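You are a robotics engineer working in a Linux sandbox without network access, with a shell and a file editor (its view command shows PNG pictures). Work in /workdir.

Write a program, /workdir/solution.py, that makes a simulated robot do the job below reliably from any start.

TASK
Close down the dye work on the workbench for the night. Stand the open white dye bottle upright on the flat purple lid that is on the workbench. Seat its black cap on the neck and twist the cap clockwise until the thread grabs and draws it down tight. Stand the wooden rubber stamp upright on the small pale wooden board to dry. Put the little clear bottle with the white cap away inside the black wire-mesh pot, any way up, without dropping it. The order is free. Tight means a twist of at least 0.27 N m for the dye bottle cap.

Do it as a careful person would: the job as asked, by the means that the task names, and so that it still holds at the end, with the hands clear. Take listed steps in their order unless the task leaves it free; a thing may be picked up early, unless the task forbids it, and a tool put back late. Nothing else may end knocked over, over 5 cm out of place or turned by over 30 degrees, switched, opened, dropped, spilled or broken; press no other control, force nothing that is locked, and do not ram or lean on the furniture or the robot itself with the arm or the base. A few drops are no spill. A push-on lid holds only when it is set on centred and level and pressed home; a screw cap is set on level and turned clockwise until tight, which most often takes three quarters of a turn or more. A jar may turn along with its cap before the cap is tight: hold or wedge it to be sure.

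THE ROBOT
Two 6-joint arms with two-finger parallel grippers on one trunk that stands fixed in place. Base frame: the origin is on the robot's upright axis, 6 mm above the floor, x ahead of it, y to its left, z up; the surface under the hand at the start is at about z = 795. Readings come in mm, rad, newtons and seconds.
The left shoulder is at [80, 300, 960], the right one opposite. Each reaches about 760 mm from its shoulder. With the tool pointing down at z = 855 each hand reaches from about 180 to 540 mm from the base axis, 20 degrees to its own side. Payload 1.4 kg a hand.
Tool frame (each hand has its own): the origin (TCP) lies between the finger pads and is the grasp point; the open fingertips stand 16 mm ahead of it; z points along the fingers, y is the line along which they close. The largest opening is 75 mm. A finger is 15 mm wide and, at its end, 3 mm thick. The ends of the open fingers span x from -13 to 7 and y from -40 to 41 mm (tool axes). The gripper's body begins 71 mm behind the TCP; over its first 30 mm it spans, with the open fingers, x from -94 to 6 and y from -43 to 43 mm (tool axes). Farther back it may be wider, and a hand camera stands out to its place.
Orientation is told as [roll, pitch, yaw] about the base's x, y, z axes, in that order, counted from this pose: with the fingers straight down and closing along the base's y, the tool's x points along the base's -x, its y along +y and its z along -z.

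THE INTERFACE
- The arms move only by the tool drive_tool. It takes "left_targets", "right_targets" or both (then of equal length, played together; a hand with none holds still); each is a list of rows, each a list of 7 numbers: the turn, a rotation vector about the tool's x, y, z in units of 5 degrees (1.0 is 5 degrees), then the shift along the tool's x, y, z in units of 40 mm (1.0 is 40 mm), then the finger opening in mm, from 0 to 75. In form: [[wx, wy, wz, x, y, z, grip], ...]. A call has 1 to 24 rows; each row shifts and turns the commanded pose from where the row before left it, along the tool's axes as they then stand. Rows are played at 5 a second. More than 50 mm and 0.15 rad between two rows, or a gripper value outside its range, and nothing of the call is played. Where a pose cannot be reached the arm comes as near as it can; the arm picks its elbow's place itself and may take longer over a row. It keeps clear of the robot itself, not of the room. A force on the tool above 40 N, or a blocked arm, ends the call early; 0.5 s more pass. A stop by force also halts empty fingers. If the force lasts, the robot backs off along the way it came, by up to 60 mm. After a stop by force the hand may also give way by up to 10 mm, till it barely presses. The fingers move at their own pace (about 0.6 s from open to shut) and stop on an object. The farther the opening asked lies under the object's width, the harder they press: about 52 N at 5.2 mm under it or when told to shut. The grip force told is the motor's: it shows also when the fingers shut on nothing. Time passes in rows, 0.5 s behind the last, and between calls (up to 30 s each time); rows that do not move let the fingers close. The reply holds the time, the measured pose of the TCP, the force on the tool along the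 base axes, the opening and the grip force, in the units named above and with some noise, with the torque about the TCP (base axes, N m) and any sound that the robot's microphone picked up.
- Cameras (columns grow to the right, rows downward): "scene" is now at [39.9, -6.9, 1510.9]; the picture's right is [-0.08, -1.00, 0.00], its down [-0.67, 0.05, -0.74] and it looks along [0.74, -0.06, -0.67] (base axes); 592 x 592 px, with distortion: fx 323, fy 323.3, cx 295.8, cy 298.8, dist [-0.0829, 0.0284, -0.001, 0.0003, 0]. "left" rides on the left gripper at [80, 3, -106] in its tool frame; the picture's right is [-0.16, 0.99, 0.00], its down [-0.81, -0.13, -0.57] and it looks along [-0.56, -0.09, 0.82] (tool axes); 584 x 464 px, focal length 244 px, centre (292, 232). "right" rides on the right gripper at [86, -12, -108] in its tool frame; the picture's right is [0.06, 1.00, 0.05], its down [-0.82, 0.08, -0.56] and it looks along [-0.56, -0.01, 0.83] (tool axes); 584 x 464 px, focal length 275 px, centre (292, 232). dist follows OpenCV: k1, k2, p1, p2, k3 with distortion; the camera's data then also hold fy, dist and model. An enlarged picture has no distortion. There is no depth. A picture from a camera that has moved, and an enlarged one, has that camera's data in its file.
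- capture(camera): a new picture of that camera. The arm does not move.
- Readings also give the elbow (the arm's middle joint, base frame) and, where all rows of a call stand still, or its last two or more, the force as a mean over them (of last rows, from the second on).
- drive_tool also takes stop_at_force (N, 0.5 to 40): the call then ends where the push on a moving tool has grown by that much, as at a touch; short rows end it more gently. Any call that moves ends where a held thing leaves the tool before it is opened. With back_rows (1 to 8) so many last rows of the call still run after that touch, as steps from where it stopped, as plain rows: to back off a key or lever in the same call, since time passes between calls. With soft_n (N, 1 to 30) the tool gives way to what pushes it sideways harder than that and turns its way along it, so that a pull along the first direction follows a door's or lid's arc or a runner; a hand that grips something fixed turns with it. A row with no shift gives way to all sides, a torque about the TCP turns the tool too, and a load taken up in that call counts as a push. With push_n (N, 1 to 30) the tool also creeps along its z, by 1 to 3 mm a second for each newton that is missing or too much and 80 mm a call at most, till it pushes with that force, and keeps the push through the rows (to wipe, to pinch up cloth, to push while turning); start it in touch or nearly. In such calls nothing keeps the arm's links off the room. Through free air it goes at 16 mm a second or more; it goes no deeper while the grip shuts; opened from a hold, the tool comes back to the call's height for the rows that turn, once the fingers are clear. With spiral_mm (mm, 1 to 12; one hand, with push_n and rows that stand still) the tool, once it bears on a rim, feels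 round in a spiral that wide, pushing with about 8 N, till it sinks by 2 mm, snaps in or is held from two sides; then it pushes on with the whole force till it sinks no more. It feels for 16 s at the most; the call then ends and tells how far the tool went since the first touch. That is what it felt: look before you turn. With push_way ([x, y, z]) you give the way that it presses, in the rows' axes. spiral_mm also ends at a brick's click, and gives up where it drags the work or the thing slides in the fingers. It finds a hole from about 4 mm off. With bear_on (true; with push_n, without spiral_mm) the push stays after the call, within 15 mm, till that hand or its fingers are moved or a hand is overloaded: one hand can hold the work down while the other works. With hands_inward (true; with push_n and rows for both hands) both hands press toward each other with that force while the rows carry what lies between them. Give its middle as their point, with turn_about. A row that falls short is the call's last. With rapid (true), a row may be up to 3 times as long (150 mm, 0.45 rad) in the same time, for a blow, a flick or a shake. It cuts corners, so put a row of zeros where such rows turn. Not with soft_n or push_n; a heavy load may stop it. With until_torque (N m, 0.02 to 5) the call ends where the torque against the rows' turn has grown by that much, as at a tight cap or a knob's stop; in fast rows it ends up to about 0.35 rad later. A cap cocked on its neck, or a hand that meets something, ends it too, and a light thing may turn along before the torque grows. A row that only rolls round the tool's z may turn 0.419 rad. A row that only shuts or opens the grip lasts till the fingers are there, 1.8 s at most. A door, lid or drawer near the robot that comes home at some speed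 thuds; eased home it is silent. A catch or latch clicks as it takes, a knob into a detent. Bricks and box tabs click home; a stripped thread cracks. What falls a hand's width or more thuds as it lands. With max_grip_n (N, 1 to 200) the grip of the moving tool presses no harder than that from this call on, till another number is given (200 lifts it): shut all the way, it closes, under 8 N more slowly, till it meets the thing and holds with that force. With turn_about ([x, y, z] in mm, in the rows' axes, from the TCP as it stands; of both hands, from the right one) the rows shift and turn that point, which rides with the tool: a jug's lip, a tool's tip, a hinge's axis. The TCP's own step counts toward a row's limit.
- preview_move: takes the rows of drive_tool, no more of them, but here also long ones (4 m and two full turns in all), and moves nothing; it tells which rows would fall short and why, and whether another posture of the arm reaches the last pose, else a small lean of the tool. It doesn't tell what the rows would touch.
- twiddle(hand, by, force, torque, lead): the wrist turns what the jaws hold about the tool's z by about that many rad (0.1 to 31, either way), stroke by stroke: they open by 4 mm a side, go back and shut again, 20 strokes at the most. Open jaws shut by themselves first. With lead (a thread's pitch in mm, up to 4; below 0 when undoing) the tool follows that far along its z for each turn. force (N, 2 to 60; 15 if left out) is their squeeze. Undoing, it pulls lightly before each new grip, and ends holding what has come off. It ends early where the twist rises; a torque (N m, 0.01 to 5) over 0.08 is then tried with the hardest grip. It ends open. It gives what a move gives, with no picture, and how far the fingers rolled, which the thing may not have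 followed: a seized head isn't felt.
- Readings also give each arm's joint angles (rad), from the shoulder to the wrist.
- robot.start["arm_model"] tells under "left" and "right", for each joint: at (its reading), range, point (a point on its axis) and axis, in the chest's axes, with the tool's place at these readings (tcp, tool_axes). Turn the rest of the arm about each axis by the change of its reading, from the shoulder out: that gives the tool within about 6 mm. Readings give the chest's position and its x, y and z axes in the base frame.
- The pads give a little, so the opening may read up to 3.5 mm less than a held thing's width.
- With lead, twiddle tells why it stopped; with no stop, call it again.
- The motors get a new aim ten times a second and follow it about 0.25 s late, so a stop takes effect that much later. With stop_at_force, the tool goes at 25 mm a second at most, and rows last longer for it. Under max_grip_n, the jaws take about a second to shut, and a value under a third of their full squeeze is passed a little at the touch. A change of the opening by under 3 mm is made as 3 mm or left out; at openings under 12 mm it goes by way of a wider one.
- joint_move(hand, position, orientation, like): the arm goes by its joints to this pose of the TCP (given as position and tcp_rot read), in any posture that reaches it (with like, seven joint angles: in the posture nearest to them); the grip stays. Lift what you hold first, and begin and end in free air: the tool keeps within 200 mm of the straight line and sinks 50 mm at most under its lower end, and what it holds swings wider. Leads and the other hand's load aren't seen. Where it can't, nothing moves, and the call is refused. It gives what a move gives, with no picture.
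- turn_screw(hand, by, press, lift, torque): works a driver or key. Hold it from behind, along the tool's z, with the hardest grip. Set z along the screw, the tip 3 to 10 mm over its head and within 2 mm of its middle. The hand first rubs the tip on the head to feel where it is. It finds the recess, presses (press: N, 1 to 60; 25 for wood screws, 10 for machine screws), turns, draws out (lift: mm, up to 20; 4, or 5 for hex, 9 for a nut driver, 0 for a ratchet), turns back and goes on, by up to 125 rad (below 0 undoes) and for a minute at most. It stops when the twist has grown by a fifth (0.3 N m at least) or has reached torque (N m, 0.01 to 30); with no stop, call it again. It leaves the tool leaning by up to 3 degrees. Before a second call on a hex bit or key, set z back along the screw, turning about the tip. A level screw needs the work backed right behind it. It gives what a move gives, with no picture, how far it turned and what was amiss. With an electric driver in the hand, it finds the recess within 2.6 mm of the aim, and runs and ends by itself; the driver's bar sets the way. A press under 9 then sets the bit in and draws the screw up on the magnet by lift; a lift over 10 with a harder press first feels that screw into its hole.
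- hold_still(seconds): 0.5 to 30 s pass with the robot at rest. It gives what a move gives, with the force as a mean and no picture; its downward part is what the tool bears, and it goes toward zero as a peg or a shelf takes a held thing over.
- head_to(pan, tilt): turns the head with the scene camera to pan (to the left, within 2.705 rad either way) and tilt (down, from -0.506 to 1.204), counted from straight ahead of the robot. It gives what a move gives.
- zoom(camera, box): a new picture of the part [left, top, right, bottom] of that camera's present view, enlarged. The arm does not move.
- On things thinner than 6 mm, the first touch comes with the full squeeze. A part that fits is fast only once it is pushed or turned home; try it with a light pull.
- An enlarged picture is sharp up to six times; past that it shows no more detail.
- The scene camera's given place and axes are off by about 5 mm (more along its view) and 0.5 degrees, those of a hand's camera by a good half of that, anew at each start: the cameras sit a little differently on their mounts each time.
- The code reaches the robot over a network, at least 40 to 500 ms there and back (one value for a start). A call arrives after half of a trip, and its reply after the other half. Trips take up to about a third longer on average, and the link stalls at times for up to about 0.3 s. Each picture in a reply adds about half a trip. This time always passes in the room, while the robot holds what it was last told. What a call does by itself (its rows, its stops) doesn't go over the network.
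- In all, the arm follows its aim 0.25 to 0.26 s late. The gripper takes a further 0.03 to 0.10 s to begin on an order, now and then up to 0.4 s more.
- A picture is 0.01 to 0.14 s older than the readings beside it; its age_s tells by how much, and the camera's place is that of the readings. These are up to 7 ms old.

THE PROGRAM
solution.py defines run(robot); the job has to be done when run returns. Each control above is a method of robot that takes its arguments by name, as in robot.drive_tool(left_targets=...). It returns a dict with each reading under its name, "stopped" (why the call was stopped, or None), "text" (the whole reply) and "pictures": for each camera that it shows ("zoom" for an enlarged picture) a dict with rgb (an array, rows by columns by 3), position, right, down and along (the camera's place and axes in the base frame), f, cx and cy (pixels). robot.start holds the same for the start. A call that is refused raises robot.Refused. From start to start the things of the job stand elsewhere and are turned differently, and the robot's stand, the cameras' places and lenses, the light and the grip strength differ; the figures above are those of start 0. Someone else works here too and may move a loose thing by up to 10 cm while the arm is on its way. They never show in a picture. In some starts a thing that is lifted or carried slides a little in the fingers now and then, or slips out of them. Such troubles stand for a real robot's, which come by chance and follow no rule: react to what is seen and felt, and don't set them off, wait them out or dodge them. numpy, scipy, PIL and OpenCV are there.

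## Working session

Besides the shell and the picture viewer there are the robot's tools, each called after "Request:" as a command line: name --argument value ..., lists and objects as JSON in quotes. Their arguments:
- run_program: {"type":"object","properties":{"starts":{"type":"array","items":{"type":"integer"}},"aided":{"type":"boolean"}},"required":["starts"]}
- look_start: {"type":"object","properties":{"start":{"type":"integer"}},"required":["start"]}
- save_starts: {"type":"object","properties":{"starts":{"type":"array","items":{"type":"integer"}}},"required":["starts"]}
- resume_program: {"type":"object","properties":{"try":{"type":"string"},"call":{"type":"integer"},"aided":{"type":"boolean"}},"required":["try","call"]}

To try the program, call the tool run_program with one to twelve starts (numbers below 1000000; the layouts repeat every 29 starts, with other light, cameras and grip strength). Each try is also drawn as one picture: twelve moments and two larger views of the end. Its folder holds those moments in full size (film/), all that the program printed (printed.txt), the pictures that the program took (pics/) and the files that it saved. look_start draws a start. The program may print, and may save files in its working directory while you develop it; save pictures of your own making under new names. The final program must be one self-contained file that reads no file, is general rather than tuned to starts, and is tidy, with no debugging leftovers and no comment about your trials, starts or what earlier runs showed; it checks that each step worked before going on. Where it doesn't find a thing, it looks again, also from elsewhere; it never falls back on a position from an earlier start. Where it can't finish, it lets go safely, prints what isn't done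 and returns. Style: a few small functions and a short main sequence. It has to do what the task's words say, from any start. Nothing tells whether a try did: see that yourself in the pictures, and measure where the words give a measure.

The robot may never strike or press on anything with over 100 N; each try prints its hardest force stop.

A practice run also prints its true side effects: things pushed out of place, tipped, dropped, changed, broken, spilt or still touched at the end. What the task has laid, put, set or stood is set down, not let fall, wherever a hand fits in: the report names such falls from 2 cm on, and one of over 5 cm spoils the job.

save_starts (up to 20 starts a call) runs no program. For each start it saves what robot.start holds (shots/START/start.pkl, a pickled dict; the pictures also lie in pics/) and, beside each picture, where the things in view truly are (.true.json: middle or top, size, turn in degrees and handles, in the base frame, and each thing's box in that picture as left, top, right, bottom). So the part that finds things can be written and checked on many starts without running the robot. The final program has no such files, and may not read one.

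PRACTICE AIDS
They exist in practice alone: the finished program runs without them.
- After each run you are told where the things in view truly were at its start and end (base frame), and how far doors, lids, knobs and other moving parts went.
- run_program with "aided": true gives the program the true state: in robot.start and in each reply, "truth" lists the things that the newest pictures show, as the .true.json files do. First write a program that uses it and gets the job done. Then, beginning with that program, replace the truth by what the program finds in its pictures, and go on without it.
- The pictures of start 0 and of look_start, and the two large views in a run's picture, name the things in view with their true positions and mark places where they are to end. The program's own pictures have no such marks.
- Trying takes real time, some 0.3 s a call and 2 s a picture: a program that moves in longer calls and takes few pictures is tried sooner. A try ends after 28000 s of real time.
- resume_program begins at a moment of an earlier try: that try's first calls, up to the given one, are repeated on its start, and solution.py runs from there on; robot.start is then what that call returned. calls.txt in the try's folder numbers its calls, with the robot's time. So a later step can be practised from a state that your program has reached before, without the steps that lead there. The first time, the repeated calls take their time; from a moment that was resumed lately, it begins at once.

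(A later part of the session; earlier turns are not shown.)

```bash
cd /workdir && sed -n 830,1234p solution.py
```

```text
    lean = rad(np.clip(far / 17, 20, 35))
    for distance, reach, height in ((370, 450, 240), (320, 400, 285)):
        place = np.clip(far - distance, 270, reach) * heading(swing)
        above = (bench.level + height - hand.base[2]) * UP
        with suppress(Setback):
            travel(bench, hand, stance(hand.base + place + above, bearing(middle - place), lean))
        if calibrate(bench, hand):
            for name in bench.missing():
                view = hand.view()
                bench.find(view, colours(view), name, doubt=1.22)
            if not bench.missing():
                return


def spot(view, name, expected, spans):
    """The match and the pose of a thing near the expected pose, sought so many mm along each of the view's axes."""
    rough = view.reduced(max(view.focal / norm(skin(name, expected).mean(0) - view.eye) / 1.3, 1))
    wide, high, deep = np.broadcast_to(spans, 3)
    shifts = grid(np.arange(-wide, wide + 1, 1.5), np.arange(-high, high + 1, 1.5), np.linspace(-deep, deep, 7))
    scores, fits = rough.match({name: expected}, shifts @ view.axes) - norm(shifts, axis=1) / 500, []
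    for _ in range(6):
        shift = shifts[scores.argmax()]
        scores[norm(shifts - shift, axis=1) < 7] = -1
        at = pose(shift @ view.axes) @ expected
        for each, reaches in ((rough, REACHES[-4:]), (view, REACHES)):
            at = each.fit({name: at}, skin(name, at).mean(0), np.repeat([0.03, 4], 3), reaches) @ at
        fits.append((view.match({name: at}, STILL)[0], at))
    return max(fits, key=lambda fit: fit[0] - norm((skin(name, fit[1]) - skin(name, expected)).mean(0)) / 500)


def sight(bench, hand, name, spans=27):
    """Checks that a thing is near its place, and takes the hand's bearings from it."""
    expected, middle = bench.things[name], UP * KINDS[name].height * 0.8
    view = hand.view(moved(expected, middle) if name in ("cap", "clear") else None)
    for held, at in hand.load.items():
        view.hide(skin(held, hand.at @ at))
    match, at = spot(view, name, expected, spans)
    miss = moved(at, middle) - moved(expected, middle)
    if match < min(SURE[name], 0.5) or norm(miss) > 1.35 * np.max(spans):
        raise Setback(f"the {name} is no longer where it was")
    hand.correct(pose(miss))


def displacement(view, name, expected):
    """How far beside its expected pose the head camera sees a thing's foot; None where that is hidden."""
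    points = outline(name, expected, view.eye)[0]
    foot, whole = (view.share(view.open, part) for part in (points[points[:, 2] < expected[2, 3] + 40], points))
    if foot < 0.65:
        return None
    match, at = spot(view, name, expected, (24, 21, 12))
    if match < min(0.9 * SURE[name], 0.45) * min(3 * whole, 1):
        raise Setback(f"the {name} is not where it should be")
    return view.on_level(view.pixels(at[:3, 3]), expected[2, 3]) - expected[:3, 3]


def aim_at(bench, hand, name, onto):
    """Takes the hand's bearings from how its load hangs over the goal. Returns whether that could be seen."""
    if onto == "board":
        with suppress(Setback):
            sight(bench, hand, onto, (33, 9, 6))
            return True
    at, held = hand.at @ hand.load[name], None
    view = bench.close_up(at[:3, 3])
    *arm, load = hand.bulk()
    for part in arm:
        view.hide(part)
    with suppress(Setback):
        held = displacement(view, name, at)
    view.hide(load)
    goal = displacement(view, onto, bench.things[onto]) if onto else None
    hand.shift = hand.shift + (0 if held is None else held) - (0 if goal is None else goal)
    return held is not None


def line_up(bench, hand, name, onto, hover):
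    """Centres the held thing over its goal, and looks again after each large correction."""
    for _ in range(3):
        shift = hand.shift
        if not aim_at(bench, hand, name, onto) or norm((hand.shift - shift)[:2]) < 7:
            return
        hand.go(hover, pace=0.5, within=4)


def cap_offset(bench, hand):
    """How far the held cap's rim is from the dye bottle's mouth. The hand takes its bearings from the bottle."""
    cap = hand.at @ hand.load["cap"]
    view = hand.view(close_to=cap[:3, 3] - 10 * UP)
    cap_match, cap = spot(view, "cap", cap, (15, 15, 0))
    view.hide(skin("cap", cap))
    neck_match, neck = spot(view, "neck", bench.things["dye"], 18)
    if min(cap_match, neck_match) < 0.36:
        raise Setback("the cap or the dye bottle is not where it should be")
    hand.correct(pose(moved(neck, MOUTH) - bench.place("dye") - MOUTH))
    return cap[:3, 3] - moved(neck, MOUTH)


# ------------------------------------------------------------- moving things

def holds(hand, name):
    least, most = GRIPS[name].openings
    return least < hand.told("opening") < most


def check_hold(hand, name):
    if not holds(hand, name):
        raise Setback(f"the {name} is not between the fingers")


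def shut_on(hand, name, force):
    hand.jaws(0, force)
    check_hold(hand, name)


def take_hold(bench, hand, name, grasp):
    """Closes in on a thing by sight and grips it. The grasp counts as failed till then."""
    hand.grip = min(GRIPS[name].openings[1] + 28, OPEN)
    hand.failed.append(grasp)
    travel(bench, hand, backed(grasp, HOVER), within=10)
    sight(bench, hand, name)
    for distance in (45, 12) if name == "cap" else (45,):
        hand.go(backed(grasp, distance), pace=0.5, within=4)
        sight(bench, hand, name, 12)
    hand.go(*(backed(grasp, by) for by in (12, 8, 4, 0)), pace=0.4, within=2.5)
    if hand.bears():
        hand.relax()
    shut_on(hand, name, GRIPS[name].force)
    hand.failed.pop()
    hand.load, hand.taken = {name: inv(hand.at) @ bench.things.pop(name)}, (grasp, hand.shift)


def pick(bench, hand, name, grasp):
    take_hold(bench, hand, name, grasp)
    hand.go(raised(grasp, 15), pace=0.3)
    hand.go(raised(grasp, 30), pace=0.3, within=6)


def lower(hand, goal, step=4):
    """Goes down over the goal in small steps till what the hand holds rests on something."""
    for _ in range(80):
        height = hand.now[2]
        hand.go(raised(goal, height - min(step, 16 + hand.lead[2]) - goal[2]))
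        pressing = hand.lead[2] < -12 or hand.bears()
        if height < goal[2] - 30 or pressing and height - hand.now[2] < 0.3 * step:
            break


def lift_off(hand, by):
    if hand.lead[2] < -8:
        hand.relax()
    hand.go(raised(hand.now, by), pace=0.3, within=4)


def set_down(hand, name, release, above, onto):
    """Lowers the held thing to its goal; where it meets the pot's rim on the way, tries again a little to each side."""
    sides = -16 * heading(release[3] + np.arange(6) * np.pi / 3) if onto == "pot" else []
    for aside in (np.zeros(3), *sides):
        hand.go(raised(release + stance(aside), above), pace=0.5, within=4)
        lower(hand, release + stance(aside))
        check_hold(hand, name)
        if abs(hand.now[2] - release[2]) < (22 if onto == "pot" else 16):
            return
        lift_off(hand, 15)
    raise Setback(f"the {name} does not come to rest at the right height")


def let_go(bench, hand):
    """Opens the fingers and draws them back."""
    hand.relax()
    hand.jaws(min(hand.told("opening") + 32, OPEN))
    bench.things.update({name: hand.at @ at for name, at in hand.load.items()})
    hand.load = {}
    way = [backed(hand.now, by) for by in range(0, HOVER + 1, 10)]
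    room = hand.joint_room(way)
    hand.go(way[np.flatnonzero(room >= min(room[0], 8))[-1]], pace=0.4)


def shift_at(bench, hand, name, release):
    """How far the hand lies from its reading over a thing, which it goes to look at."""
    travel(bench, hand, backed(stance(release[:3], release[3], min(release[4], rad(50))), HOVER), within=10)
    sight(bench, hand, name)
    return hand.shift


def carry_out(bench, plan, name, onto=None):
    """Picks a thing up and sets it down as planned."""
    cost, hand, grasp, release = plan
    if cost > HOPELESS:
        raise Setback(f"no hand can move the {name} safely")
    shift, above = (shift_at(bench, hand, onto, release), 125) if onto == "pot" else (None, 35)
    pick(bench, hand, name, grasp)
    travel(bench, hand, raised(release, above), within=5)
    check_hold(hand, name)
    hand.shift = hand.shift if shift is None else shift
    line_up(bench, hand, name, onto, raised(release, above))
    set_down(hand, name, release, above - 5, onto)
    let_go(bench, hand)


def bring(bench, hands, name):
    """Stands a thing on or in its goal; if neither arm reaches both, at a place between the arms for now."""
    onto, height = GOALS[name][:2]
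    plan = best_transfer(bench, hands, name, bench.place(onto) + height * UP, onto)
    relay = relay_spot(bench, hands, name)
    if plan.cost < AWKWARD or norm(relay - bench.place(name)) < 40:
        carry_out(bench, plan, name, onto)
    else:
        carry_out(bench, best_transfer(bench, hands, name, relay), name)


# ------------------------------------------------------------------- capping

def hold_bottle(bench, hand):
    hold = hold_stance(hand, bench.place("dye"))
    hand.grip = OPEN
    travel(bench, hand, backed(hold, HOVER) + stance(70 * UP, 0, rad(-28)), within=10)
    sight(bench, hand, "dye")
    travel(bench, hand, backed(hold, 60), but=["dye"], within=4)
    sight(bench, hand, "dye", 15)
    hand.go(backed(hold, 50), within=3)
    hand.go(hold, pace=0.4, within=3)
    shut_on(hand, "dye", 200)


def rub(hand, radius):
    """Leads the hand round in a level spiral. Friction holds it back, so it follows by a few mm only."""
    shares = np.arange(1, 24) / 24
    spiral = radius * (1 + shares[:, None]) / 2 * heading(6 * np.pi * shares)
    hand.play([pose(aside) @ hand.aim for aside in spiral] + [hand.aim])


def turn_cap(hand, angle, rows, **options):
    """Turns the held cap clockwise. Returns why the arm stopped short, if it did."""
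    centre = hand.read[:3, 3] + GRIPS["cap"].short * heading(hand.now[3])
    return hand.play([about(centre, turn * UP) @ hand.aim for turn in np.linspace(0, -angle, rows + 1)[1:]], **options)


def sink_cap(bench, hand, vigour):
    """Centres the cap by sight, lowers it and rubs it on the rim. Returns whether it has sunk onto the thread."""
    for look in range(6):
        offset = cap_offset(bench, hand)
        if norm(offset[:2]) < 8 and -15 < offset[2] < -6:
            bench.things["cap"], hand.load = pose(bench.place("dye") + MOUTH + offset), {}
            return True
        centred = hand.now - stance(offset)
        if norm(offset[:2]) < 5 and abs(offset[2]) < 12 and 0 < look < 5:
            lower(hand, centred, step=2.5)
            if hand.now[2] > centred[2] - 6:
                rub(hand, vigour)
        else:
            lift_off(hand, max(6 - offset[2], 0))
            hand.go(raised(centred, 6), within=2)
    return False


def seat_cap(bench, hand):
    """Sets the cap on the neck. After a miss it is turned back before it is lifted, as the thread may have caught."""
    for vigour in (12, 14, 16):
        with suppress(Setback):
            if sink_cap(bench, hand, vigour):
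                return
        check_hold(hand, "cap")
        above = raised(hand.now, 20)
        turn_cap(hand, rad(-12), 10, until_torque=0.2)
        lift_off(hand, 20)
        hand.go(above, within=4)
        sight(bench, hand, "dye")
    raise Setback("the cap does not go onto the neck")


def regrip(bench, hand, start):
    """Lets go of the cap and takes it again for the next stroke."""
    for _ in range(3):
        hand.relax()
        hand.jaws(60)
        hand.go(start, within=2.5)
        sight(bench, hand, "cap", 12)
        hand.go(start, within=2)
        hand.jaws(0, 42)
        if holds(hand, "cap") and hand.now[2] < start[2] + 4:
            break
    check_hold(hand, "cap")
    hand.play([pose(-8 * UP) @ hand.aim])


def tighten(bench, hand, holder):
    """Turns the cap stroke by stroke till both arms feel well over the twist that is asked for."""
    start = hand.now
    for _ in range(10):
        if turn_cap(hand, STROKE, 16, until_torque=0.5):
            turn_cap(hand, rad(9), 8)
            if hand.told("torque")[2] > 0.5 and hand.reply[f"{holder.side}_torque"][2] < -0.2:
                return
        regrip(bench, hand, start)
    raise Setback("the cap does not get tight")


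def make_room(bench, hands):
    """Moves the cap or the dye bottle if that is needed for both hands to get at them. Returns whether it was."""
    place, cost = work_spot(bench, *hands)
    if cost > 2 * AWKWARD and not bench.capped:
        aside = relay_spot(bench.imagined("dye", place), hands, "cap")
        plan = best_transfer(bench, hands, "cap", aside)
        if plan.cost + work_spot(bench.imagined("cap", aside), *hands)[1] < cost / 2:
            carry_out(bench, plan, "cap")
            return True
    if cost > HOPELESS:
        raise Setback("the hands can't get at the cap and the dye bottle safely")
    if norm(place - bench.place("dye")) > 0:
        carry_out(bench, best_transfer(bench, hands, "dye", place), "dye")
        return True
    return False


def close_dye(bench, hands):
    """Screws the cap on with the right hand while the left one holds the bottle, once there is room for that."""
    if make_room(bench, hands):
        return
    left, right = hands
    _, grasp = plan_capping(bench, left, right, bench.place("dye"))
    if bench.capped:
        hold_bottle(bench, left)
        bench.things["cap"] = pose(bench.place("dye") + GOALS["cap"].height * UP)
        take_hold(bench, right, "cap", grasp)
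    else:
        pick(bench, right, "cap", grasp)
        over = stroke_stances(left, bench.place("dye"), grasp[4], 177)[0]
        travel(bench, right, raised(over, 10), within=6)
        sight(bench, right, "dye", (54, 27, 33))
        right.go(over, within=4)
        hold_bottle(bench, left)
    seat_cap(bench, right)
    tighten(bench, right, left)
    bench.tight = True
    let_go(bench, right)
    let_go(bench, left)


# ----------------------------------------------------------------------- job

def free_hand(bench, hand):
    """After a setback: sets the load down where it came from, lets go and draws back."""
    if any(holds(hand, name) for name in hand.load):
        with suppress(Setback):
            lift_off(hand, 25)
        with suppress(Setback):
            grasp, hand.shift = hand.taken
            travel(bench, hand, raised(grasp, 35), within=5)
    with suppress(Setback):
        if hand.load and hand.told("opening") > 10:
            lower(hand, raised(hand.now, -200))
    with suppress(Setback):
        if norm(hand.now - hand.rest) > 60:
            let_go(bench, hand)


def park(bench, hand):
    if norm(hand.now - hand.rest) > 60:
        with suppress(Setback):
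            travel(bench, hand, hand.rest)
        hand.go_home()


def undone(bench):
    return [name for name in GOALS if not (bench.tight if name == "cap" else bench.in_place(name))]


def next_up(bench, tries):
    """The thing to see to now. The dye bottle goes onto the lid once it is closed; what keeps failing waits."""
    ready = [name for name in undone(bench) if tries[name] < 8 and (name != "dye" or bench.tight)]
    return min(ready, key=lambda name: tries[name] // 3, default=None)


def attempt(bench, hands, name, oriented):
    """Takes the next step for a thing and parks the hands. Returns whether it went well."""
    try:
        for hand in () if oriented else hands:
            overview(bench, hand)
            park(bench, hand)
        if name == "cap":
            close_dye(bench, hands)
        elif not bench.in_place(name):
            bring(bench, hands, name)
    except Setback as setback:
        print(f"Setback: {setback}")
        for hand in sorted(hands, key=lambda each: len(each.load)):
            free_hand(bench, hand)
            park(bench, hand)
        return False
    for hand in hands:
        park(bench, hand)
    return True


def run(robot):
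    bench, hands = Bench(robot), [Hand(robot, side) for side in ("left", "right")]
    for hand in hands:
        hand.move(raised(hand.now, 90), hand.rest)
    tries, oriented = Counter(), False
    bench.survey()
    while name := next_up(bench, tries):
        tries[name] += 1
        oriented = attempt(bench, hands, name, oriented)
        bench.survey()
    for name in undone(bench):
        print(f"Not done: {GOALS[name].words}")
```

View /workdir/runs/042_start50003/film.png

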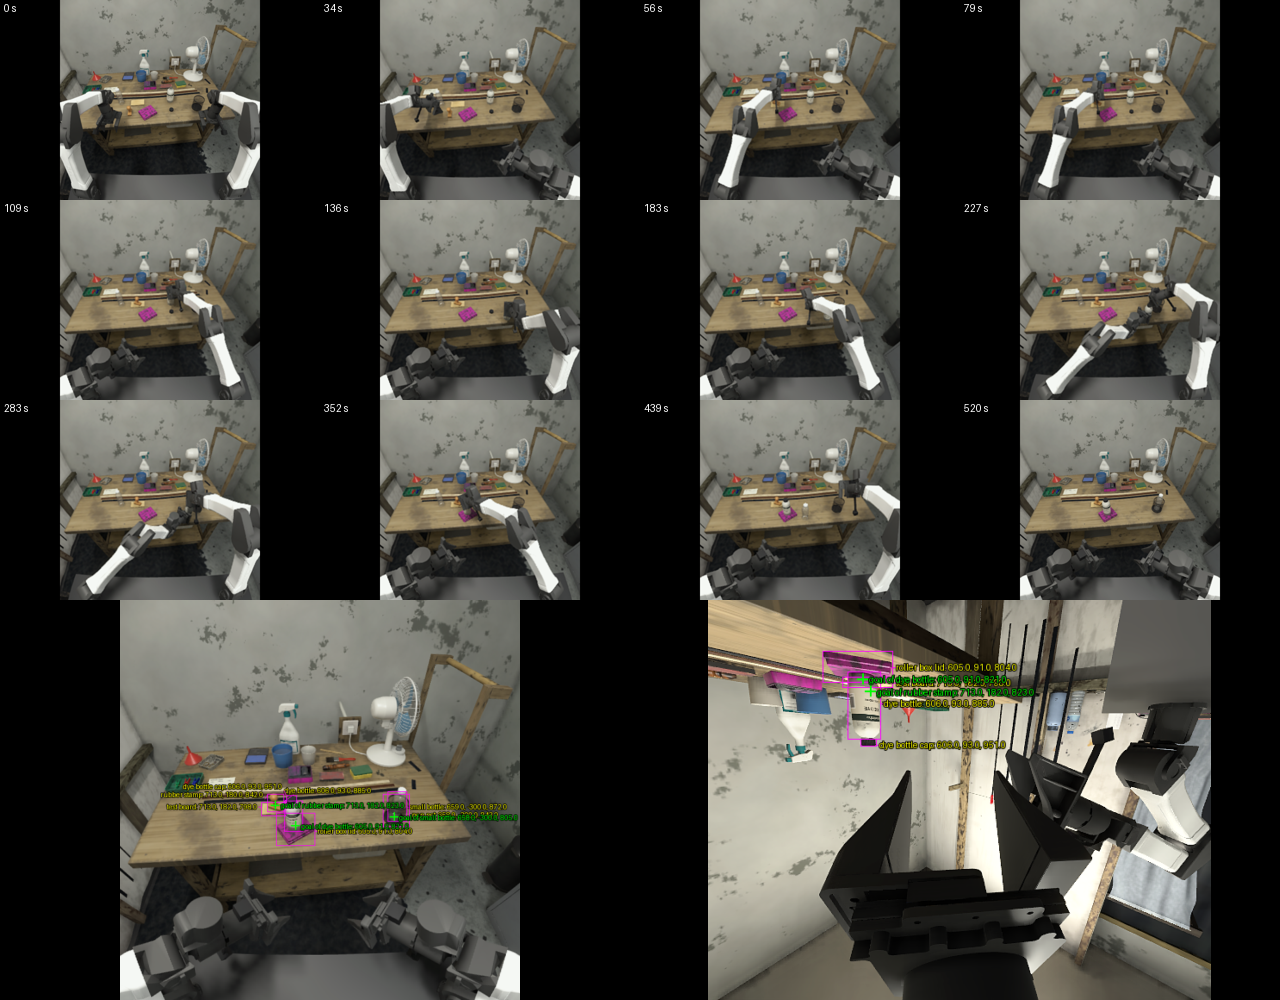

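Request:
run_program --starts '[50013,50014,50015,50016,50017,50018,50019,50020,50021,50022,50023,50024]'

```text
start 50013: the program ran to its end; ended at 650 s after 374 calls; force stops 0; side effects: none; picture: runs/043_start50013/film.png
truly, at the start (base frame, mm): small bottle middle [707.0, 283.0, 878.0], turned 22.0 degrees; pen pot middle [599.0, -291.0, 853.0], turned 89.0 degrees; dye bottle middle [718.0, -200.0, 875.0], turned -90.0 degrees; roller box lid middle [600.0, -11.0, 814.0], turned 135.0 degrees; rubber stamp middle [572.0, 236.0, 843.0], turned 30.0 degrees; test board middle [674.0, 173.0, 808.0], turned 86.0 degrees; dye bottle cap middle [609.0, -199.0, 811.0], turned -40.0 degrees; bottle cap middle [707.0, 283.0, 949.0], turned 22.0 degrees
truly, at the end (base frame, mm): small bottle middle [602.0, -292.0, 882.0], turned -30.0 degrees; pen pot middle [599.0, -291.0, 853.0], turned 89.0 degrees; dye bottle middle [602.0, -9.0, 894.0], turned -35.0 degrees; roller box lid middle [600.0, -11.0, 814.0], turned 135.0 degrees; rubber stamp middle [680.0, 169.0, 852.0], turned 8.0 degrees; test board middle [674.0, 173.0, 808.0], turned 86.0 degrees; dye bottle cap middle [602.0, -9.0, 961.0], turned -167.0 degrees; bottle cap middle [602.0, -292.0, 953.0], turned -30.0 degrees
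truly, parts that move: roller box flap turns from 0 (shut) to 115 (open) degrees: -0 at the start, -0 to -0 on the way, -0 at the end; dye roller turns from 0 (shut) to 360 (open) degrees: -0 at the start, -0 to -0 on the way, -0 at the end; peg jaw turns from 0 (shut) to 27 (open) degrees: -0 at the start, -0 to -0 on the way, -0 at the end

start 50014: the program ran to its end; ended at 482 s after 320 calls; force stops 0; side effects: none; picture: runs/043_start50014/film.png
truly, at the start (base frame, mm): small bottle middle [682.0, 279.0, 878.0], turned -166.0 degrees; pen pot middle [633.0, -323.0, 853.0], turned 69.0 degrees; dye bottle middle [657.0, -203.0, 875.0], turned -69.0 degrees; roller box lid middle [618.0, 16.0, 814.0], turned -85.0 degrees; rubber stamp middle [540.0, 278.0, 843.0], turned 27.0 degrees; test board middle [583.0, 172.0, 808.0], turned 144.0 degrees; dye bottle cap middle [550.0, -109.0, 811.0], turned 22.0 degrees; bottle cap middle [682.0, 279.0, 949.0], turned -166.0 degrees
truly, at the end (base frame, mm): small bottle middle [632.0, -325.0, 882.0], turned 130.0 degrees; pen pot middle [633.0, -323.0, 853.0], turned 69.0 degrees; dye bottle middle [624.0, 19.0, 895.0], turned -27.0 degrees; roller box lid middle [618.0, 16.0, 814.0], turned -85.0 degrees; rubber stamp middle [580.0, 173.0, 852.0], turned 46.0 degrees; test board middle [583.0, 172.0, 808.0], turned 144.0 degrees; dye bottle cap middle [624.0, 19.0, 961.0], turned 176.0 degrees
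truly, parts that move: roller box flap turns from 0 (shut) to 115 (open) degrees: -0 at the start, -0 to -0 on the way, -0 at the end; dye roller turns from 0 (shut) to 360 (open) degrees: -0 at the start, -0 to -0 on the way, -0 at the end; peg jaw turns from 0 (shut) to 27 (open) degrees: -0 at the start, -0 to -0 on the way, -0 at the end; desk fan vanes turns from 0 (shut) to 180 (open) degrees: 0 at the start, 0 to 0 on the way, 0 at the end

start 50015: the program ran to its end; ended at 691 s after 320 calls; force stops 0; side effects: none; picture: runs/043_start50015/film.png
truly, at the start (base frame, mm): small bottle middle [689.0, -306.0, 880.0], turned -79.0 degrees; pen pot middle [101.0, -702.0, 855.0], turned 108.0 degrees; dye bottle middle [247.0, -723.0, 877.0], turned -110.0 degrees; rubber stamp middle [604.0, -352.0, 845.0], turned -95.0 degrees; test board middle [556.0, -504.0, 810.0], turned -42.0 degrees; bottle cap middle [689.0, -306.0, 951.0], turned -79.0 degrees; 19 mm leather strap middle [507.0, -622.0, 807.0], its own corners [[397.0, -693.0, 807.0], [181.0, -917.0, 807.0], [857.0, -355.0, 807.0], [587.0, -536.0, 807.0]], 100% lying open; roller box middle [695.0, 480.0, 822.0], turned -51.0 degrees; roller box flap middle [686.0, 504.0, 836.0], turned to -0.0 degrees (shut 0.0, open 115.0); 19 mm leather strap middle [538.0, -636.0, 807.0], its own corners [[408.0, -723.0, 807.0], [211.0, -931.0, 807.0], [888.0, -368.0, 807.0], [876.0, -354.0, 807.0]], 100% lying open; dye bottle cap middle [265.0, -644.0, 813.0], turned -68.0 degrees; 19 mm leather strap middle [569.0, -650.0, 807.0], its own corners [[419.0, -753.0, 807.0], [242.0, -944.0, 807.0], [918.0, -380.0, 807.0], [905.0, -366.0, 807.0]], 100% lying open; 19 mm leather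 strap middle [676.0, 554.0, 707.0], its own corners [[579.0, 684.0, 494.0], [565.0, 671.0, 494.0], [769.0, 434.0, 491.0], [783.0, 446.0, 492.0]], 45% lying open; sanding block middle [705.0, 619.0, 834.0], turned -45.0 degrees; sandpaper piece middle [758.0, 557.0, 811.0], its own corners [[715.0, 578.0, 806.0], [748.0, 511.0, 806.0], [800.0, 536.0, 806.0], [768.0, 603.0, 806.0]], 100% lying open
truly, at the end (base frame, mm): small bottle middle [101.0, -706.0, 884.0], turned -161.0 degrees; pen pot middle [101.0, -702.0, 855.0], turned 108.0 degrees; dye bottle middle [411.0, -568.0, 897.0], turned -66.0 degrees; roller box lid middle [410.0, -567.0, 816.0], turned -63.0 degrees; rubber stamp middle [551.0, -504.0, 854.0], turned -128.0 degrees; test board middle [556.0, -504.0, 810.0], turned -42.0 degrees
truly, parts that move: roller box flap turns from 0 (shut) to 115 (open) degrees: -0 at the start, -0 to -0 on the way, -0 at the end; dye roller turns from 0 (shut) to 360 (open) degrees: -0 at the start, -0 to -0 on the way, -0 at the end; peg jaw turns from 0 (shut) to 27 (open) degrees: -0 at the start, -0 to -0 on the way, -0 at the end; peg jaw turns from 0 (shut) to 27 (open) degrees: -0 at the start, -0 to -0 on the way, -0 at the end; peg jaw turns from 0 (shut) to 27 (open) degrees: -0 at the start, -0 to -0 on the way, -0 at the end; peg jaw turns from 0 (shut) to 27 (open) degrees: -0 at the start, -0 to -0 on the way, -0 at the end; spray bottle trigger turns from 0 (shut) to 20 (open) degrees: -0 at the start, -0 to -0 on the way, -0 at the end; desk fan vanes turns from 0 (shut) to 180 (open) degrees: 0 at the start, 0 to 0 on the way, 0 at the end

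start 50016: the program ran to its end; ended at 487 s after 312 calls; force stops 0; side effects: raw strap on the floor; raw strap on the floor; raw strap on the floor; raw strap on the floor; picture: runs/043_start50016/film.png
truly, at the start (base frame, mm): small bottle middle [702.0, 241.0, 867.0], turned 0.0 degrees; pen pot middle [586.0, -481.0, 842.0], turned 6.0 degrees; dye bottle middle [653.0, -162.0, 864.0], turned -42.0 degrees; roller box lid middle [571.0, -17.0, 803.0], turned -14.0 degrees; rubber stamp middle [568.0, 157.0, 832.0], turned -135.0 degrees; test board middle [671.0, 119.0, 797.0], turned -20.0 degrees; dye bottle cap middle [575.0, -131.0, 800.0], turned -63.0 degrees; bottle cap middle [702.0, 241.0, 938.0], turned 0.0 degrees; leather offcut middle [718.0, -538.0, 794.0], its own corners [[746.0, -562.0, 794.0], [754.0, -545.0, 794.0], [691.0, -514.0, 794.0], [683.0, -531.0, 794.0]], 100% lying open
truly, at the end (base frame, mm): small bottle middle [588.0, -485.0, 871.0], turned -73.0 degrees; pen pot middle [586.0, -481.0, 842.0], turned 6.0 degrees; dye bottle middle [575.0, -14.0, 884.0], turned -29.0 degrees; roller box lid middle [571.0, -17.0, 803.0], turned -14.0 degrees; rubber stamp middle [672.0, 116.0, 841.0], turned -112.0 degrees; test board middle [671.0, 119.0, 797.0], turned -20.0 degrees; dye bottle cap middle [575.0, -14.0, 950.0], turned 33.0 degrees
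truly, parts that move: dye roller turns from 0 (shut) to 360 (open) degrees: -0 at the start, -0 to -0 on the way, -0 at the end; roller box flap turns from 0 (shut) to 115 (open) degrees: -0 at the start, -0 to -0 on the way, -0 at the end; peg jaw turns from 0 (shut) to 27 (open) degrees: -0 at the start, -0 to -0 on the way, -0 at the end; desk fan vanes turns from 0 (shut) to 180 (open) degrees: 0 at the start, 0 to 0 on the way, 0 at the end; desk fan speed dial turns from 0 (shut) to 120 (open) degrees: 0 at the start, 0 to 0 on the way, 0 at the end

start 50017: the program ran to its end; ended at 589 s after 328 calls; force stops 0; side effects: none; picture: runs/043_start50017/film.png
truly, at the start (base frame, mm): small bottle middle [644.0, 262.0, 881.0], turned 13.0 degrees; pen pot middle [545.0, -397.0, 856.0], turned 25.0 degrees; dye bottle middle [654.0, -205.0, 878.0], turned -72.0 degrees; roller box lid middle [550.0, -47.0, 817.0], turned -79.0 degrees; rubber stamp middle [511.0, 204.0, 846.0], turned 160.0 degrees; test board middle [661.0, 65.0, 811.0], turned -92.0 degrees; dye bottle cap middle [534.0, -192.0, 814.0], turned 43.0 degrees; bottle cap middle [644.0, 262.0, 952.0], turned 13.0 degrees; 19 mm leather strap middle [737.0, -60.0, 808.0], its own corners [[711.0, -188.0, 808.0], [717.0, -499.0, 808.0], [796.0, 377.0, 808.0], [733.0, 58.0, 808.0]], 100% lying open; leather offcut middle [726.0, -581.0, 808.0], its own corners [[753.0, -604.0, 808.0], [761.0, -587.0, 808.0], [698.0, -557.0, 808.0], [690.0, -574.0, 808.0]], 100% lying open
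truly, at the end (base frame, mm): small bottle middle [548.0, -395.0, 885.0], turned -40.0 degrees; pen pot middle [545.0, -397.0, 856.0], turned 25.0 degrees; dye bottle middle [554.0, -46.0, 898.0], turned -56.0 degrees; roller box lid middle [549.0, -47.0, 817.0], turned -79.0 degrees; rubber stamp middle [665.0, 65.0, 855.0], turned 175.0 degrees; test board middle [661.0, 65.0, 811.0], turned -92.0 degrees; dye bottle cap middle [554.0, -46.0, 964.0], turned -127.0 degrees; bottle cap middle [548.0, -395.0, 956.0], turned -40.0 degrees
truly, parts that move: roller box flap turns from 0 (shut) to 115 (open) degrees: -0 at the start, -0 to -0 on the way, -0 at the end; dye roller turns from 0 (shut) to 360 (open) degrees: -0 at the start, -0 to -0 on the way, -0 at the end; peg jaw turns from 0 (shut) to 27 (open) degrees: -0 at the start, -0 to -0 on the way, -0 at the end; peg jaw turns from 0 (shut) to 27 (open) degrees: -0 at the start, -0 to -0 on the way, -0 at the end; peg jaw turns from 0 (shut) to 27 (open) degrees: -0 at the start, -0 to -0 on the way, -0 at the end

start 50018: the program ran to its end; ended at 679 s after 326 calls; force stops 0; side effects: none; picture: runs/043_start50018/film.png
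truly, at the start (base frame, mm): small bottle middle [549.0, -290.0, 881.0], turned -131.0 degrees; pen pot middle [82.0, -777.0, 856.0], turned 119.0 degrees; roller box lid middle [363.0, -529.0, 817.0], turned 57.0 degrees; rubber stamp middle [385.0, -352.0, 846.0], turned -148.0 degrees; test board middle [484.0, -392.0, 811.0], turned -171.0 degrees; bottle cap middle [549.0, -290.0, 952.0], turned -131.0 degrees; 19 mm leather strap middle [456.0, -573.0, 808.0], its own corners [[346.0, -643.0, 808.0], [127.0, -865.0, 808.0], [809.0, -310.0, 808.0], [537.0, -488.0, 808.0]], 100% lying open; dye roller middle [671.0, 509.0, 828.0], turned to -0.0 degrees (shut 0.0, open 360.0); roller box middle [656.0, 527.0, 823.0], turned -52.0 degrees; 19 mm leather strap middle [487.0, -587.0, 808.0], its own corners [[356.0, -673.0, 808.0], [157.0, -879.0, 808.0], [840.0, -324.0, 808.0], [828.0, -309.0, 808.0]], 100% lying open; roller box flap middle [647.0, 550.0, 837.0], turned to -0.0 degrees (shut 0.0, open 115.0); 19 mm leather strap middle [518.0, -601.0, 808.0], its own corners [[366.0, -703.0, 808.0], [187.0, -892.0, 808.0], [869.0, -336.0, 808.0], [857.0, -322.0, 808.0]], 100% lying open; 19 mm leather strap middle [638.0, 601.0, 708.0], its own corners [[538.0, 727.0, 495.0], [523.0, 715.0, 495.0], [731.0, 481.0, 492.0], [746.0, 494.0, 492.0]], 45% lying open
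truly, at the end (base frame, mm): small bottle middle [85.0, -775.0, 885.0], turned 139.0 degrees; pen pot middle [82.0, -777.0, 856.0], turned 119.0 degrees; dye bottle middle [358.0, -547.0, 897.0], turned 66.0 degrees; roller box lid middle [363.0, -528.0, 817.0], turned 57.0 degrees; rubber stamp middle [487.0, -392.0, 855.0], turned -102.0 degrees; test board middle [484.0, -392.0, 811.0], turned -171.0 degrees
truly, parts that move: dye roller turns from 0 (shut) to 360 (open) degrees: -0 at the start, -0 to -0 on the way, -0 at the end; roller box flap turns from 0 (shut) to 115 (open) degrees: -0 at the start, -0 to -0 on the way, -0 at the end; desk fan vanes turns from 0 (shut) to 180 (open) degrees: 0 at the start, 0 to 0 on the way, 0 at the end; peg jaw turns from 0 (shut) to 27 (open) degrees: -0 at the start, -0 to -0 on the way, -0 at the end; desk fan speed dial turns from 0 (shut) to 120 (open) degrees: 0 at the start, 0 to 0 on the way, 0 at the end
Setback: the pot is no longer where it was

start 50019: the program ran to its end; ended at 530 s after 334 calls; force stops 0; side effects: none; picture: runs/043_start50019/film.png
truly, at the start (base frame, mm): small bottle middle [695.0, 198.0, 884.0], turned 16.0 degrees; pen pot middle [517.0, -410.0, 858.0], turned 148.0 degrees; dye bottle middle [636.0, -347.0, 880.0], turned 83.0 degrees; roller box lid middle [536.0, -169.0, 819.0], turned -179.0 degrees; rubber stamp middle [570.0, 138.0, 848.0], turned 66.0 degrees; test board middle [624.0, -11.0, 814.0], turned -108.0 degrees; dye bottle cap middle [659.0, -251.0, 817.0], turned 46.0 degrees; bottle cap middle [695.0, 198.0, 955.0], turned 16.0 degrees; 19 mm leather strap middle [760.0, -110.0, 811.0], its own corners [[730.0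, -237.0, 811.0], [728.0, -549.0, 811.0], [829.0, 325.0, 811.0], [758.0, 8.0, 811.0]], 100% lying open; 19 mm leather strap middle [792.0, -98.0, 811.0], its own corners [[758.0, -251.0, 811.0], [759.0, -537.0, 811.0], [860.0, 337.0, 811.0], [841.0, 339.0, 811.0]], 100% lying open
truly, at the end (base frame, mm): small bottle middle [519.0, -411.0, 888.0], turned -47.0 degrees; pen pot middle [517.0, -410.0, 858.0], turned 148.0 degrees; dye bottle middle [538.0, -166.0, 900.0], turned 115.0 degrees; roller box lid middle [536.0, -169.0, 819.0], turned -179.0 degrees; rubber stamp middle [620.0, -8.0, 857.0], turned 1.0 degrees; test board middle [624.0, -11.0, 814.0], turned -108.0 degrees; dye bottle cap middle [538.0, -166.0, 967.0], turned 140.0 degrees; bottle cap middle [519.0, -411.0, 959.0], turned -47.0 degrees
truly, parts that move: roller box flap turns from 0 (shut) to 115 (open) degrees: -0 at the start, -0 to -0 on the way, -0 at the end; dye roller turns from 0 (shut) to 360 (open) degrees: -0 at the start, -0 to -0 on the way, -0 at the end; peg jaw turns from 0 (shut) to 27 (open) degrees: -0 at the start, -0 to -0 on the way, -0 at the end; peg jaw turns from 0 (shut) to 27 (open) degrees: -0 at the start, -0 to -0 on the way, -0 at the end; peg jaw turns from 0 (shut) to 27 (open) degrees: -0 at the start, -0 to -0 on the way, -0 at the end

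start 50020: the program ran to its end; ended at 638 s after 373 calls; force stops 0; side effects: none; picture: runs/043_start50020/film.png
truly, at the start (base frame, mm): small bottle middle [706.0, 211.0, 868.0], turned 55.0 degrees; pen pot middle [653.0, -382.0, 843.0], turned -104.0 degrees; dye bottle middle [710.0, -181.0, 865.0], turned -23.0 degrees; roller box lid middle [582.0, -73.0, 804.0], turned -30.0 degrees; rubber stamp middle [642.0, 139.0, 833.0], turned 17.0 degrees; test board middle [727.0, 30.0, 798.0], turned 14.0 degrees; dye bottle cap middle [586.0, -189.0, 801.0], turned -52.0 degrees; bottle cap middle [706.0, 211.0, 939.0], turned 55.0 degrees
truly, at the end (base frame, mm): small bottle middle [657.0, -381.0, 872.0], turned 14.0 degrees; pen pot middle [653.0, -382.0, 843.0], turned -104.0 degrees; dye bottle middle [586.0, -73.0, 885.0], turned -11.0 degrees; roller box lid middle [582.0, -74.0, 804.0], turned -30.0 degrees; rubber stamp middle [725.0, 36.0, 842.0], turned -37.0 degrees; test board middle [727.0, 30.0, 798.0], turned 14.0 degrees; dye bottle cap middle [586.0, -73.0, 951.0], turned 57.0 degrees
truly, parts that move: dye roller turns from 0 (shut) to 360 (open) degrees: -0 at the start, -0 to -0 on the way, -0 at the end; roller box flap turns from 0 (shut) to 115 (open) degrees: -0 at the start, -0 to -0 on the way, -0 at the end; peg jaw turns from 0 (shut) to 27 (open) degrees: -0 at the start, -0 to -0 on the way, -0 at the end; desk fan vanes turns from 0 (shut) to 180 (open) degrees: 0 at the start, 0 to 0 on the way, 0 at the end

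start 50021: the program ran to its end; ended at 483 s after 295 calls; force stops 0; side effects: none; picture: runs/043_start50021/film.png
truly, at the start (base frame, mm): small bottle middle [650.0, 118.0, 869.0], turned -101.0 degrees; pen pot middle [577.0, -500.0, 844.0], turned 8.0 degrees; dye bottle middle [559.0, -360.0, 866.0], turned -1.0 degrees; roller box lid middle [572.0, -128.0, 805.0], turned 170.0 degrees; rubber stamp middle [647.0, 216.0, 834.0], turned 33.0 degrees; test board middle [641.0, 47.0, 799.0], turned 88.0 degrees; dye bottle cap middle [626.0, -268.0, 802.0], turned 15.0 degrees; bottle cap middle [650.0, 118.0, 940.0], turned -101.0 degrees
truly, at the end (base frame, mm): small bottle middle [581.0, -500.0, 873.0], turned -159.0 degrees; pen pot middle [577.0, -500.0, 844.0], turned 8.0 degrees; dye bottle middle [575.0, -123.0, 886.0], turned 22.0 degrees; roller box lid middle [571.0, -125.0, 805.0], turned 170.0 degrees; rubber stamp middle [642.0, 49.0, 843.0], turned 73.0 degrees; test board middle [641.0, 47.0, 799.0], turned 88.0 degrees; dye bottle cap middle [575.0, -123.0, 952.0], turned 112.0 degrees
truly, parts that move: peg jaw turns from 0 (shut) to 27 (open) degrees: -0 at the start, -0 to -0 on the way, -0 at the end; roller box flap turns from 0 (shut) to 115 (open) degrees: -0 at the start, -0 to -0 on the way, -0 at the end; peg jaw turns from 0 (shut) to 27 (open) degrees: -0 at the start, -0 to -0 on the way, -0 at the end; peg jaw turns from 0 (shut) to 27 (open) degrees: -0 at the start, -0 to -0 on the way, -0 at the end; dye roller turns from 0 (shut) to 360 (open) degrees: -0 at the start, -0 to -0 on the way, -0 at the end; desk fan vanes turns from 0 (shut) to 180 (open) degrees: 0 at the start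, 0 to 0 on the way, 0 at the end

start 50022: the program ran to its end; ended at 603 s after 308 calls; force stops 0; side effects: none; picture: runs/043_start50022/film.png
truly, at the start (base frame, mm): small bottle middle [720.0, 172.0, 865.0], turned -142.0 degrees; pen pot middle [652.0, -426.0, 839.0], turned -7.0 degrees; dye bottle middle [656.0, -237.0, 861.0], turned 165.0 degrees; roller box lid middle [608.0, -46.0, 800.0], turned 79.0 degrees; rubber stamp middle [561.0, 184.0, 829.0], turned -158.0 degrees; test board middle [633.0, 95.0, 795.0], turned -96.0 degrees; dye bottle cap middle [552.0, -175.0, 798.0], turned -22.0 degrees; bottle cap middle [720.0, 172.0, 936.0], turned -142.0 degrees
truly, at the end (base frame, mm): small bottle middle [653.0, -427.0, 869.0], turned 157.0 degrees; pen pot middle [652.0, -426.0, 839.0], turned -7.0 degrees; dye bottle middle [608.0, -45.0, 881.0], turned 178.0 degrees; roller box lid middle [608.0, -46.0, 800.0], turned 79.0 degrees; rubber stamp middle [634.0, 102.0, 838.0], turned 177.0 degrees; test board middle [633.0, 95.0, 795.0], turned -96.0 degrees; dye bottle cap middle [608.0, -45.0, 948.0], turned -173.0 degrees
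truly, parts that move: roller box flap turns from 0 (shut) to 115 (open) degrees: -0 at the start, -0 to -0 on the way, -0 at the end; dye roller turns from 0 (shut) to 360 (open) degrees: -0 at the start, -0 to -0 on the way, -0 at the end; desk fan vanes turns from 0 (shut) to 180 (open) degrees: 0 at the start, 0 to 0 on the way, 0 at the end; desk fan speed dial turns from 0 (shut) to 120 (open) degrees: 0 at the start, 0 to 0 on the way, 0 at the end

start 50023: the program ran to its end; ended at 653 s after 372 calls; force stops 0; side effects: none; picture: runs/043_start50023/film.png
truly, at the start (base frame, mm): small bottle middle [759.0, 240.0, 883.0], turned -125.0 degrees; pen pot middle [554.0, -366.0, 857.0], turned -15.0 degrees; dye bottle middle [730.0, -344.0, 879.0], turned 126.0 degrees; roller box lid middle [691.0, -96.0, 818.0], turned 83.0 degrees; rubber stamp middle [561.0, 161.0, 847.0], turned 21.0 degrees; test board middle [693.0, 38.0, 813.0], turned -132.0 degrees; dye bottle cap middle [626.0, -212.0, 816.0], turned 55.0 degrees; bottle cap middle [759.0, 240.0, 954.0], turned -125.0 degrees
truly, at the end (base frame, mm): small bottle middle [558.0, -367.0, 887.0], turned 171.0 degrees; pen pot middle [554.0, -366.0, 857.0], turned -15.0 degrees; dye bottle middle [693.0, -97.0, 899.0], turned 165.0 degrees; roller box lid middle [691.0, -96.0, 818.0], turned 83.0 degrees; rubber stamp middle [687.0, 47.0, 856.0], turned -22.0 degrees; test board middle [693.0, 38.0, 813.0], turned -132.0 degrees; bottle cap middle [558.0, -367.0, 958.0], turned 171.0 degrees
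truly, parts that move: roller box flap turns from 0 (shut) to 115 (open) degrees: -0 at the start, -0 to -0 on the way, -0 at the end; dye roller turns from 0 (shut) to 360 (open) degrees: -0 at the start, -0 to -0 on the way, -0 at the end; peg jaw turns from 0 (shut) to 27 (open) degrees: -0 at the start, -0 to -0 on the way, -0 at the end; peg jaw turns from 0 (shut) to 27 (open) degrees: -0 at the start, -0 to -0 on the way, -0 at the end

start 50024: the program ran to its end; ended at 539 s after 324 calls; force stops 0; side effects: none; picture: runs/043_start50024/film.png
truly, at the start (base frame, mm): small bottle middle [597.0, 259.0, 881.0], turned 131.0 degrees; pen pot middle [659.0, -450.0, 856.0], turned 164.0 degrees; dye bottle middle [581.0, -267.0, 878.0], turned 96.0 degrees; roller box lid middle [639.0, -123.0, 817.0], turned -6.0 degrees; rubber stamp middle [510.0, 177.0, 846.0], turned 9.0 degrees; test board middle [676.0, 47.0, 811.0], turned -32.0 degrees; bottle cap middle [597.0, 259.0, 952.0], turned 131.0 degrees; dye bottle cap middle [646.0, -223.0, 814.0], turned -41.0 degrees; 19 mm leather strap middle [755.0, -41.0, 808.0], its own corners [[733.0, -170.0, 808.0], [750.0, -481.0, 808.0], [797.0, 397.0, 808.0], [746.0, 77.0, 808.0]], 100% lying open
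truly, at the end (base frame, mm): small bottle middle [660.0, -450.0, 885.0], turned 58.0 degrees; pen pot middle [659.0, -450.0, 856.0], turned 164.0 degrees; dye bottle middle [639.0, -124.0, 897.0], turned 108.0 degrees; roller box lid middle [639.0, -123.0, 817.0], turned -6.0 degrees; rubber stamp middle [674.0, 49.0, 855.0], turned 38.0 degrees; test board middle [676.0, 47.0, 811.0], turned -32.0 degrees; dye bottle cap middle [639.0, -124.0, 964.0], turned 47.0 degrees
truly, parts that move: roller box flap turns from 0 (shut) to 115 (open) degrees: -0 at the start, -0 to -0 on the way, -0 at the end; dye roller turns from 0 (shut) to 360 (open) degrees: -0 at the start, -0 to -0 on the way, -0 at the end; peg jaw turns from 0 (shut) to 27 (open) degrees: -0 at the start, -0 to -0 on the way, -0 at the end; peg jaw turns from 0 (shut) to 27 (open) degrees: -0 at the start, -0 to -0 on the way, -0 at the end; peg jaw turns from 0 (shut) to 27 (open) degrees: -0 at the start, -0 to -0 on the way, -0 at the end; desk fan vanes turns from 0 (shut) to 180 (open) degrees: 0 at the start, 0 to 0 on the way, 0 at the end; desk fan speed dial turns from 0 (shut) to 120 (open) degrees: 0 at the start, 0 to 0 on the way, 0 at the end
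```

```bash
cd /workdir && for s in 50015 50016 50018 50023; do echo == $s; cat runs/043_start$s/printed.txt; ls runs/043_start$s/film; ls runs/043_start$s/pics | tail -7; done; ls dev; echo $((50016 % 29)) $((339 % 29)); cat runs/041_start339/solution.py
```

```text
== 50015
00_0s.png
01_37s.png
02_68s.png
03_93s.png
04_135s.png
05_170s.png
06_230s.png
07_288s.png
08_356s.png
09_442s.png
10_590s.png
11_691s.png
318_zoom.png
363_zoom.json
363_zoom.png
364_zoom.json
364_zoom.png
365_zoom.json
365_zoom.png
== 50016
00_0s.png
01_37s.png
02_54s.png
03_81s.png
04_112s.png
05_150s.png
06_179s.png
07_223s.png
08_279s.png
09_350s.png
10_413s.png
11_487s.png
309_zoom.png
350_zoom.json
350_zoom.png
351_zoom.json
351_zoom.png
352_zoom.json
352_zoom.png
== 50018
Setback: the pot is no longer where it was
00_0s.png
01_34s.png
02_60s.png
03_98s.png
04_135s.png
05_169s.png
06_214s.png
07_268s.png
08_336s.png
09_465s.png
10_576s.png
11_679s.png
324_zoom.png
371_zoom.json
371_zoom.png
372_zoom.json
372_zoom.png
373_zoom.json
373_zoom.png
== 50023
00_0s.png
01_32s.png
02_56s.png
03_91s.png
04_128s.png
05_160s.png
06_205s.png
07_256s.png
08_318s.png
09_440s.png
10_558s.png
11_653s.png
374_zoom.png
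416_zoom.json
416_zoom.png
417_zoom.json
417_zoom.png
419_zoom.json
419_zoom.png
brief
build.py
cache.pkl
data.py
dbg.py
devlog.py
e.py
ed.py
exp1.py
exp2.py
exp3.py
exp4.py
exp5.py
exp6.py
exp7.py
exp8.py
exp9.py
final_a.py
fuzz.py
job.py
kept.py
kin.py
lg
lib0.py
mkcache.py
mont.py
p1_geometry.py
p2_shapes.py
p3_view.py
p4_survey.py
p5_hand.py
p6_bench.py
p7_plan.py
p8_steps.py
rep
sim.py
simrep.py
t1.py
t10.py
t11.py
t12.py
t13.py
t14.py
t15.py
t16.py
t17.py
t18.py
t19.py
t2.py
t20.py
t21.py
t22.py
t23.py
t24.py
t25.py
t26.py
t27.py
t28.py
t29.py
t3.py
t30.py
t31.py
t32.py
t33.py
t34.py
t35.py
t36.py
t37.py
t38.py
t39.py
t4.py
t40.py
t41.py
t42.py
t43.py
t44.py
t45.py
t46.py
t47.py
t5.py
t6.py
t7.py
t8.py
t9.py
20 20
def run(robot):
    for pan in (-0.8, -1.6, 1.2, 2.4):
        robot.head_to(pan=pan, tilt=0.7)
        robot.capture(camera="scene")
    robot.hold_still(seconds=20)
```

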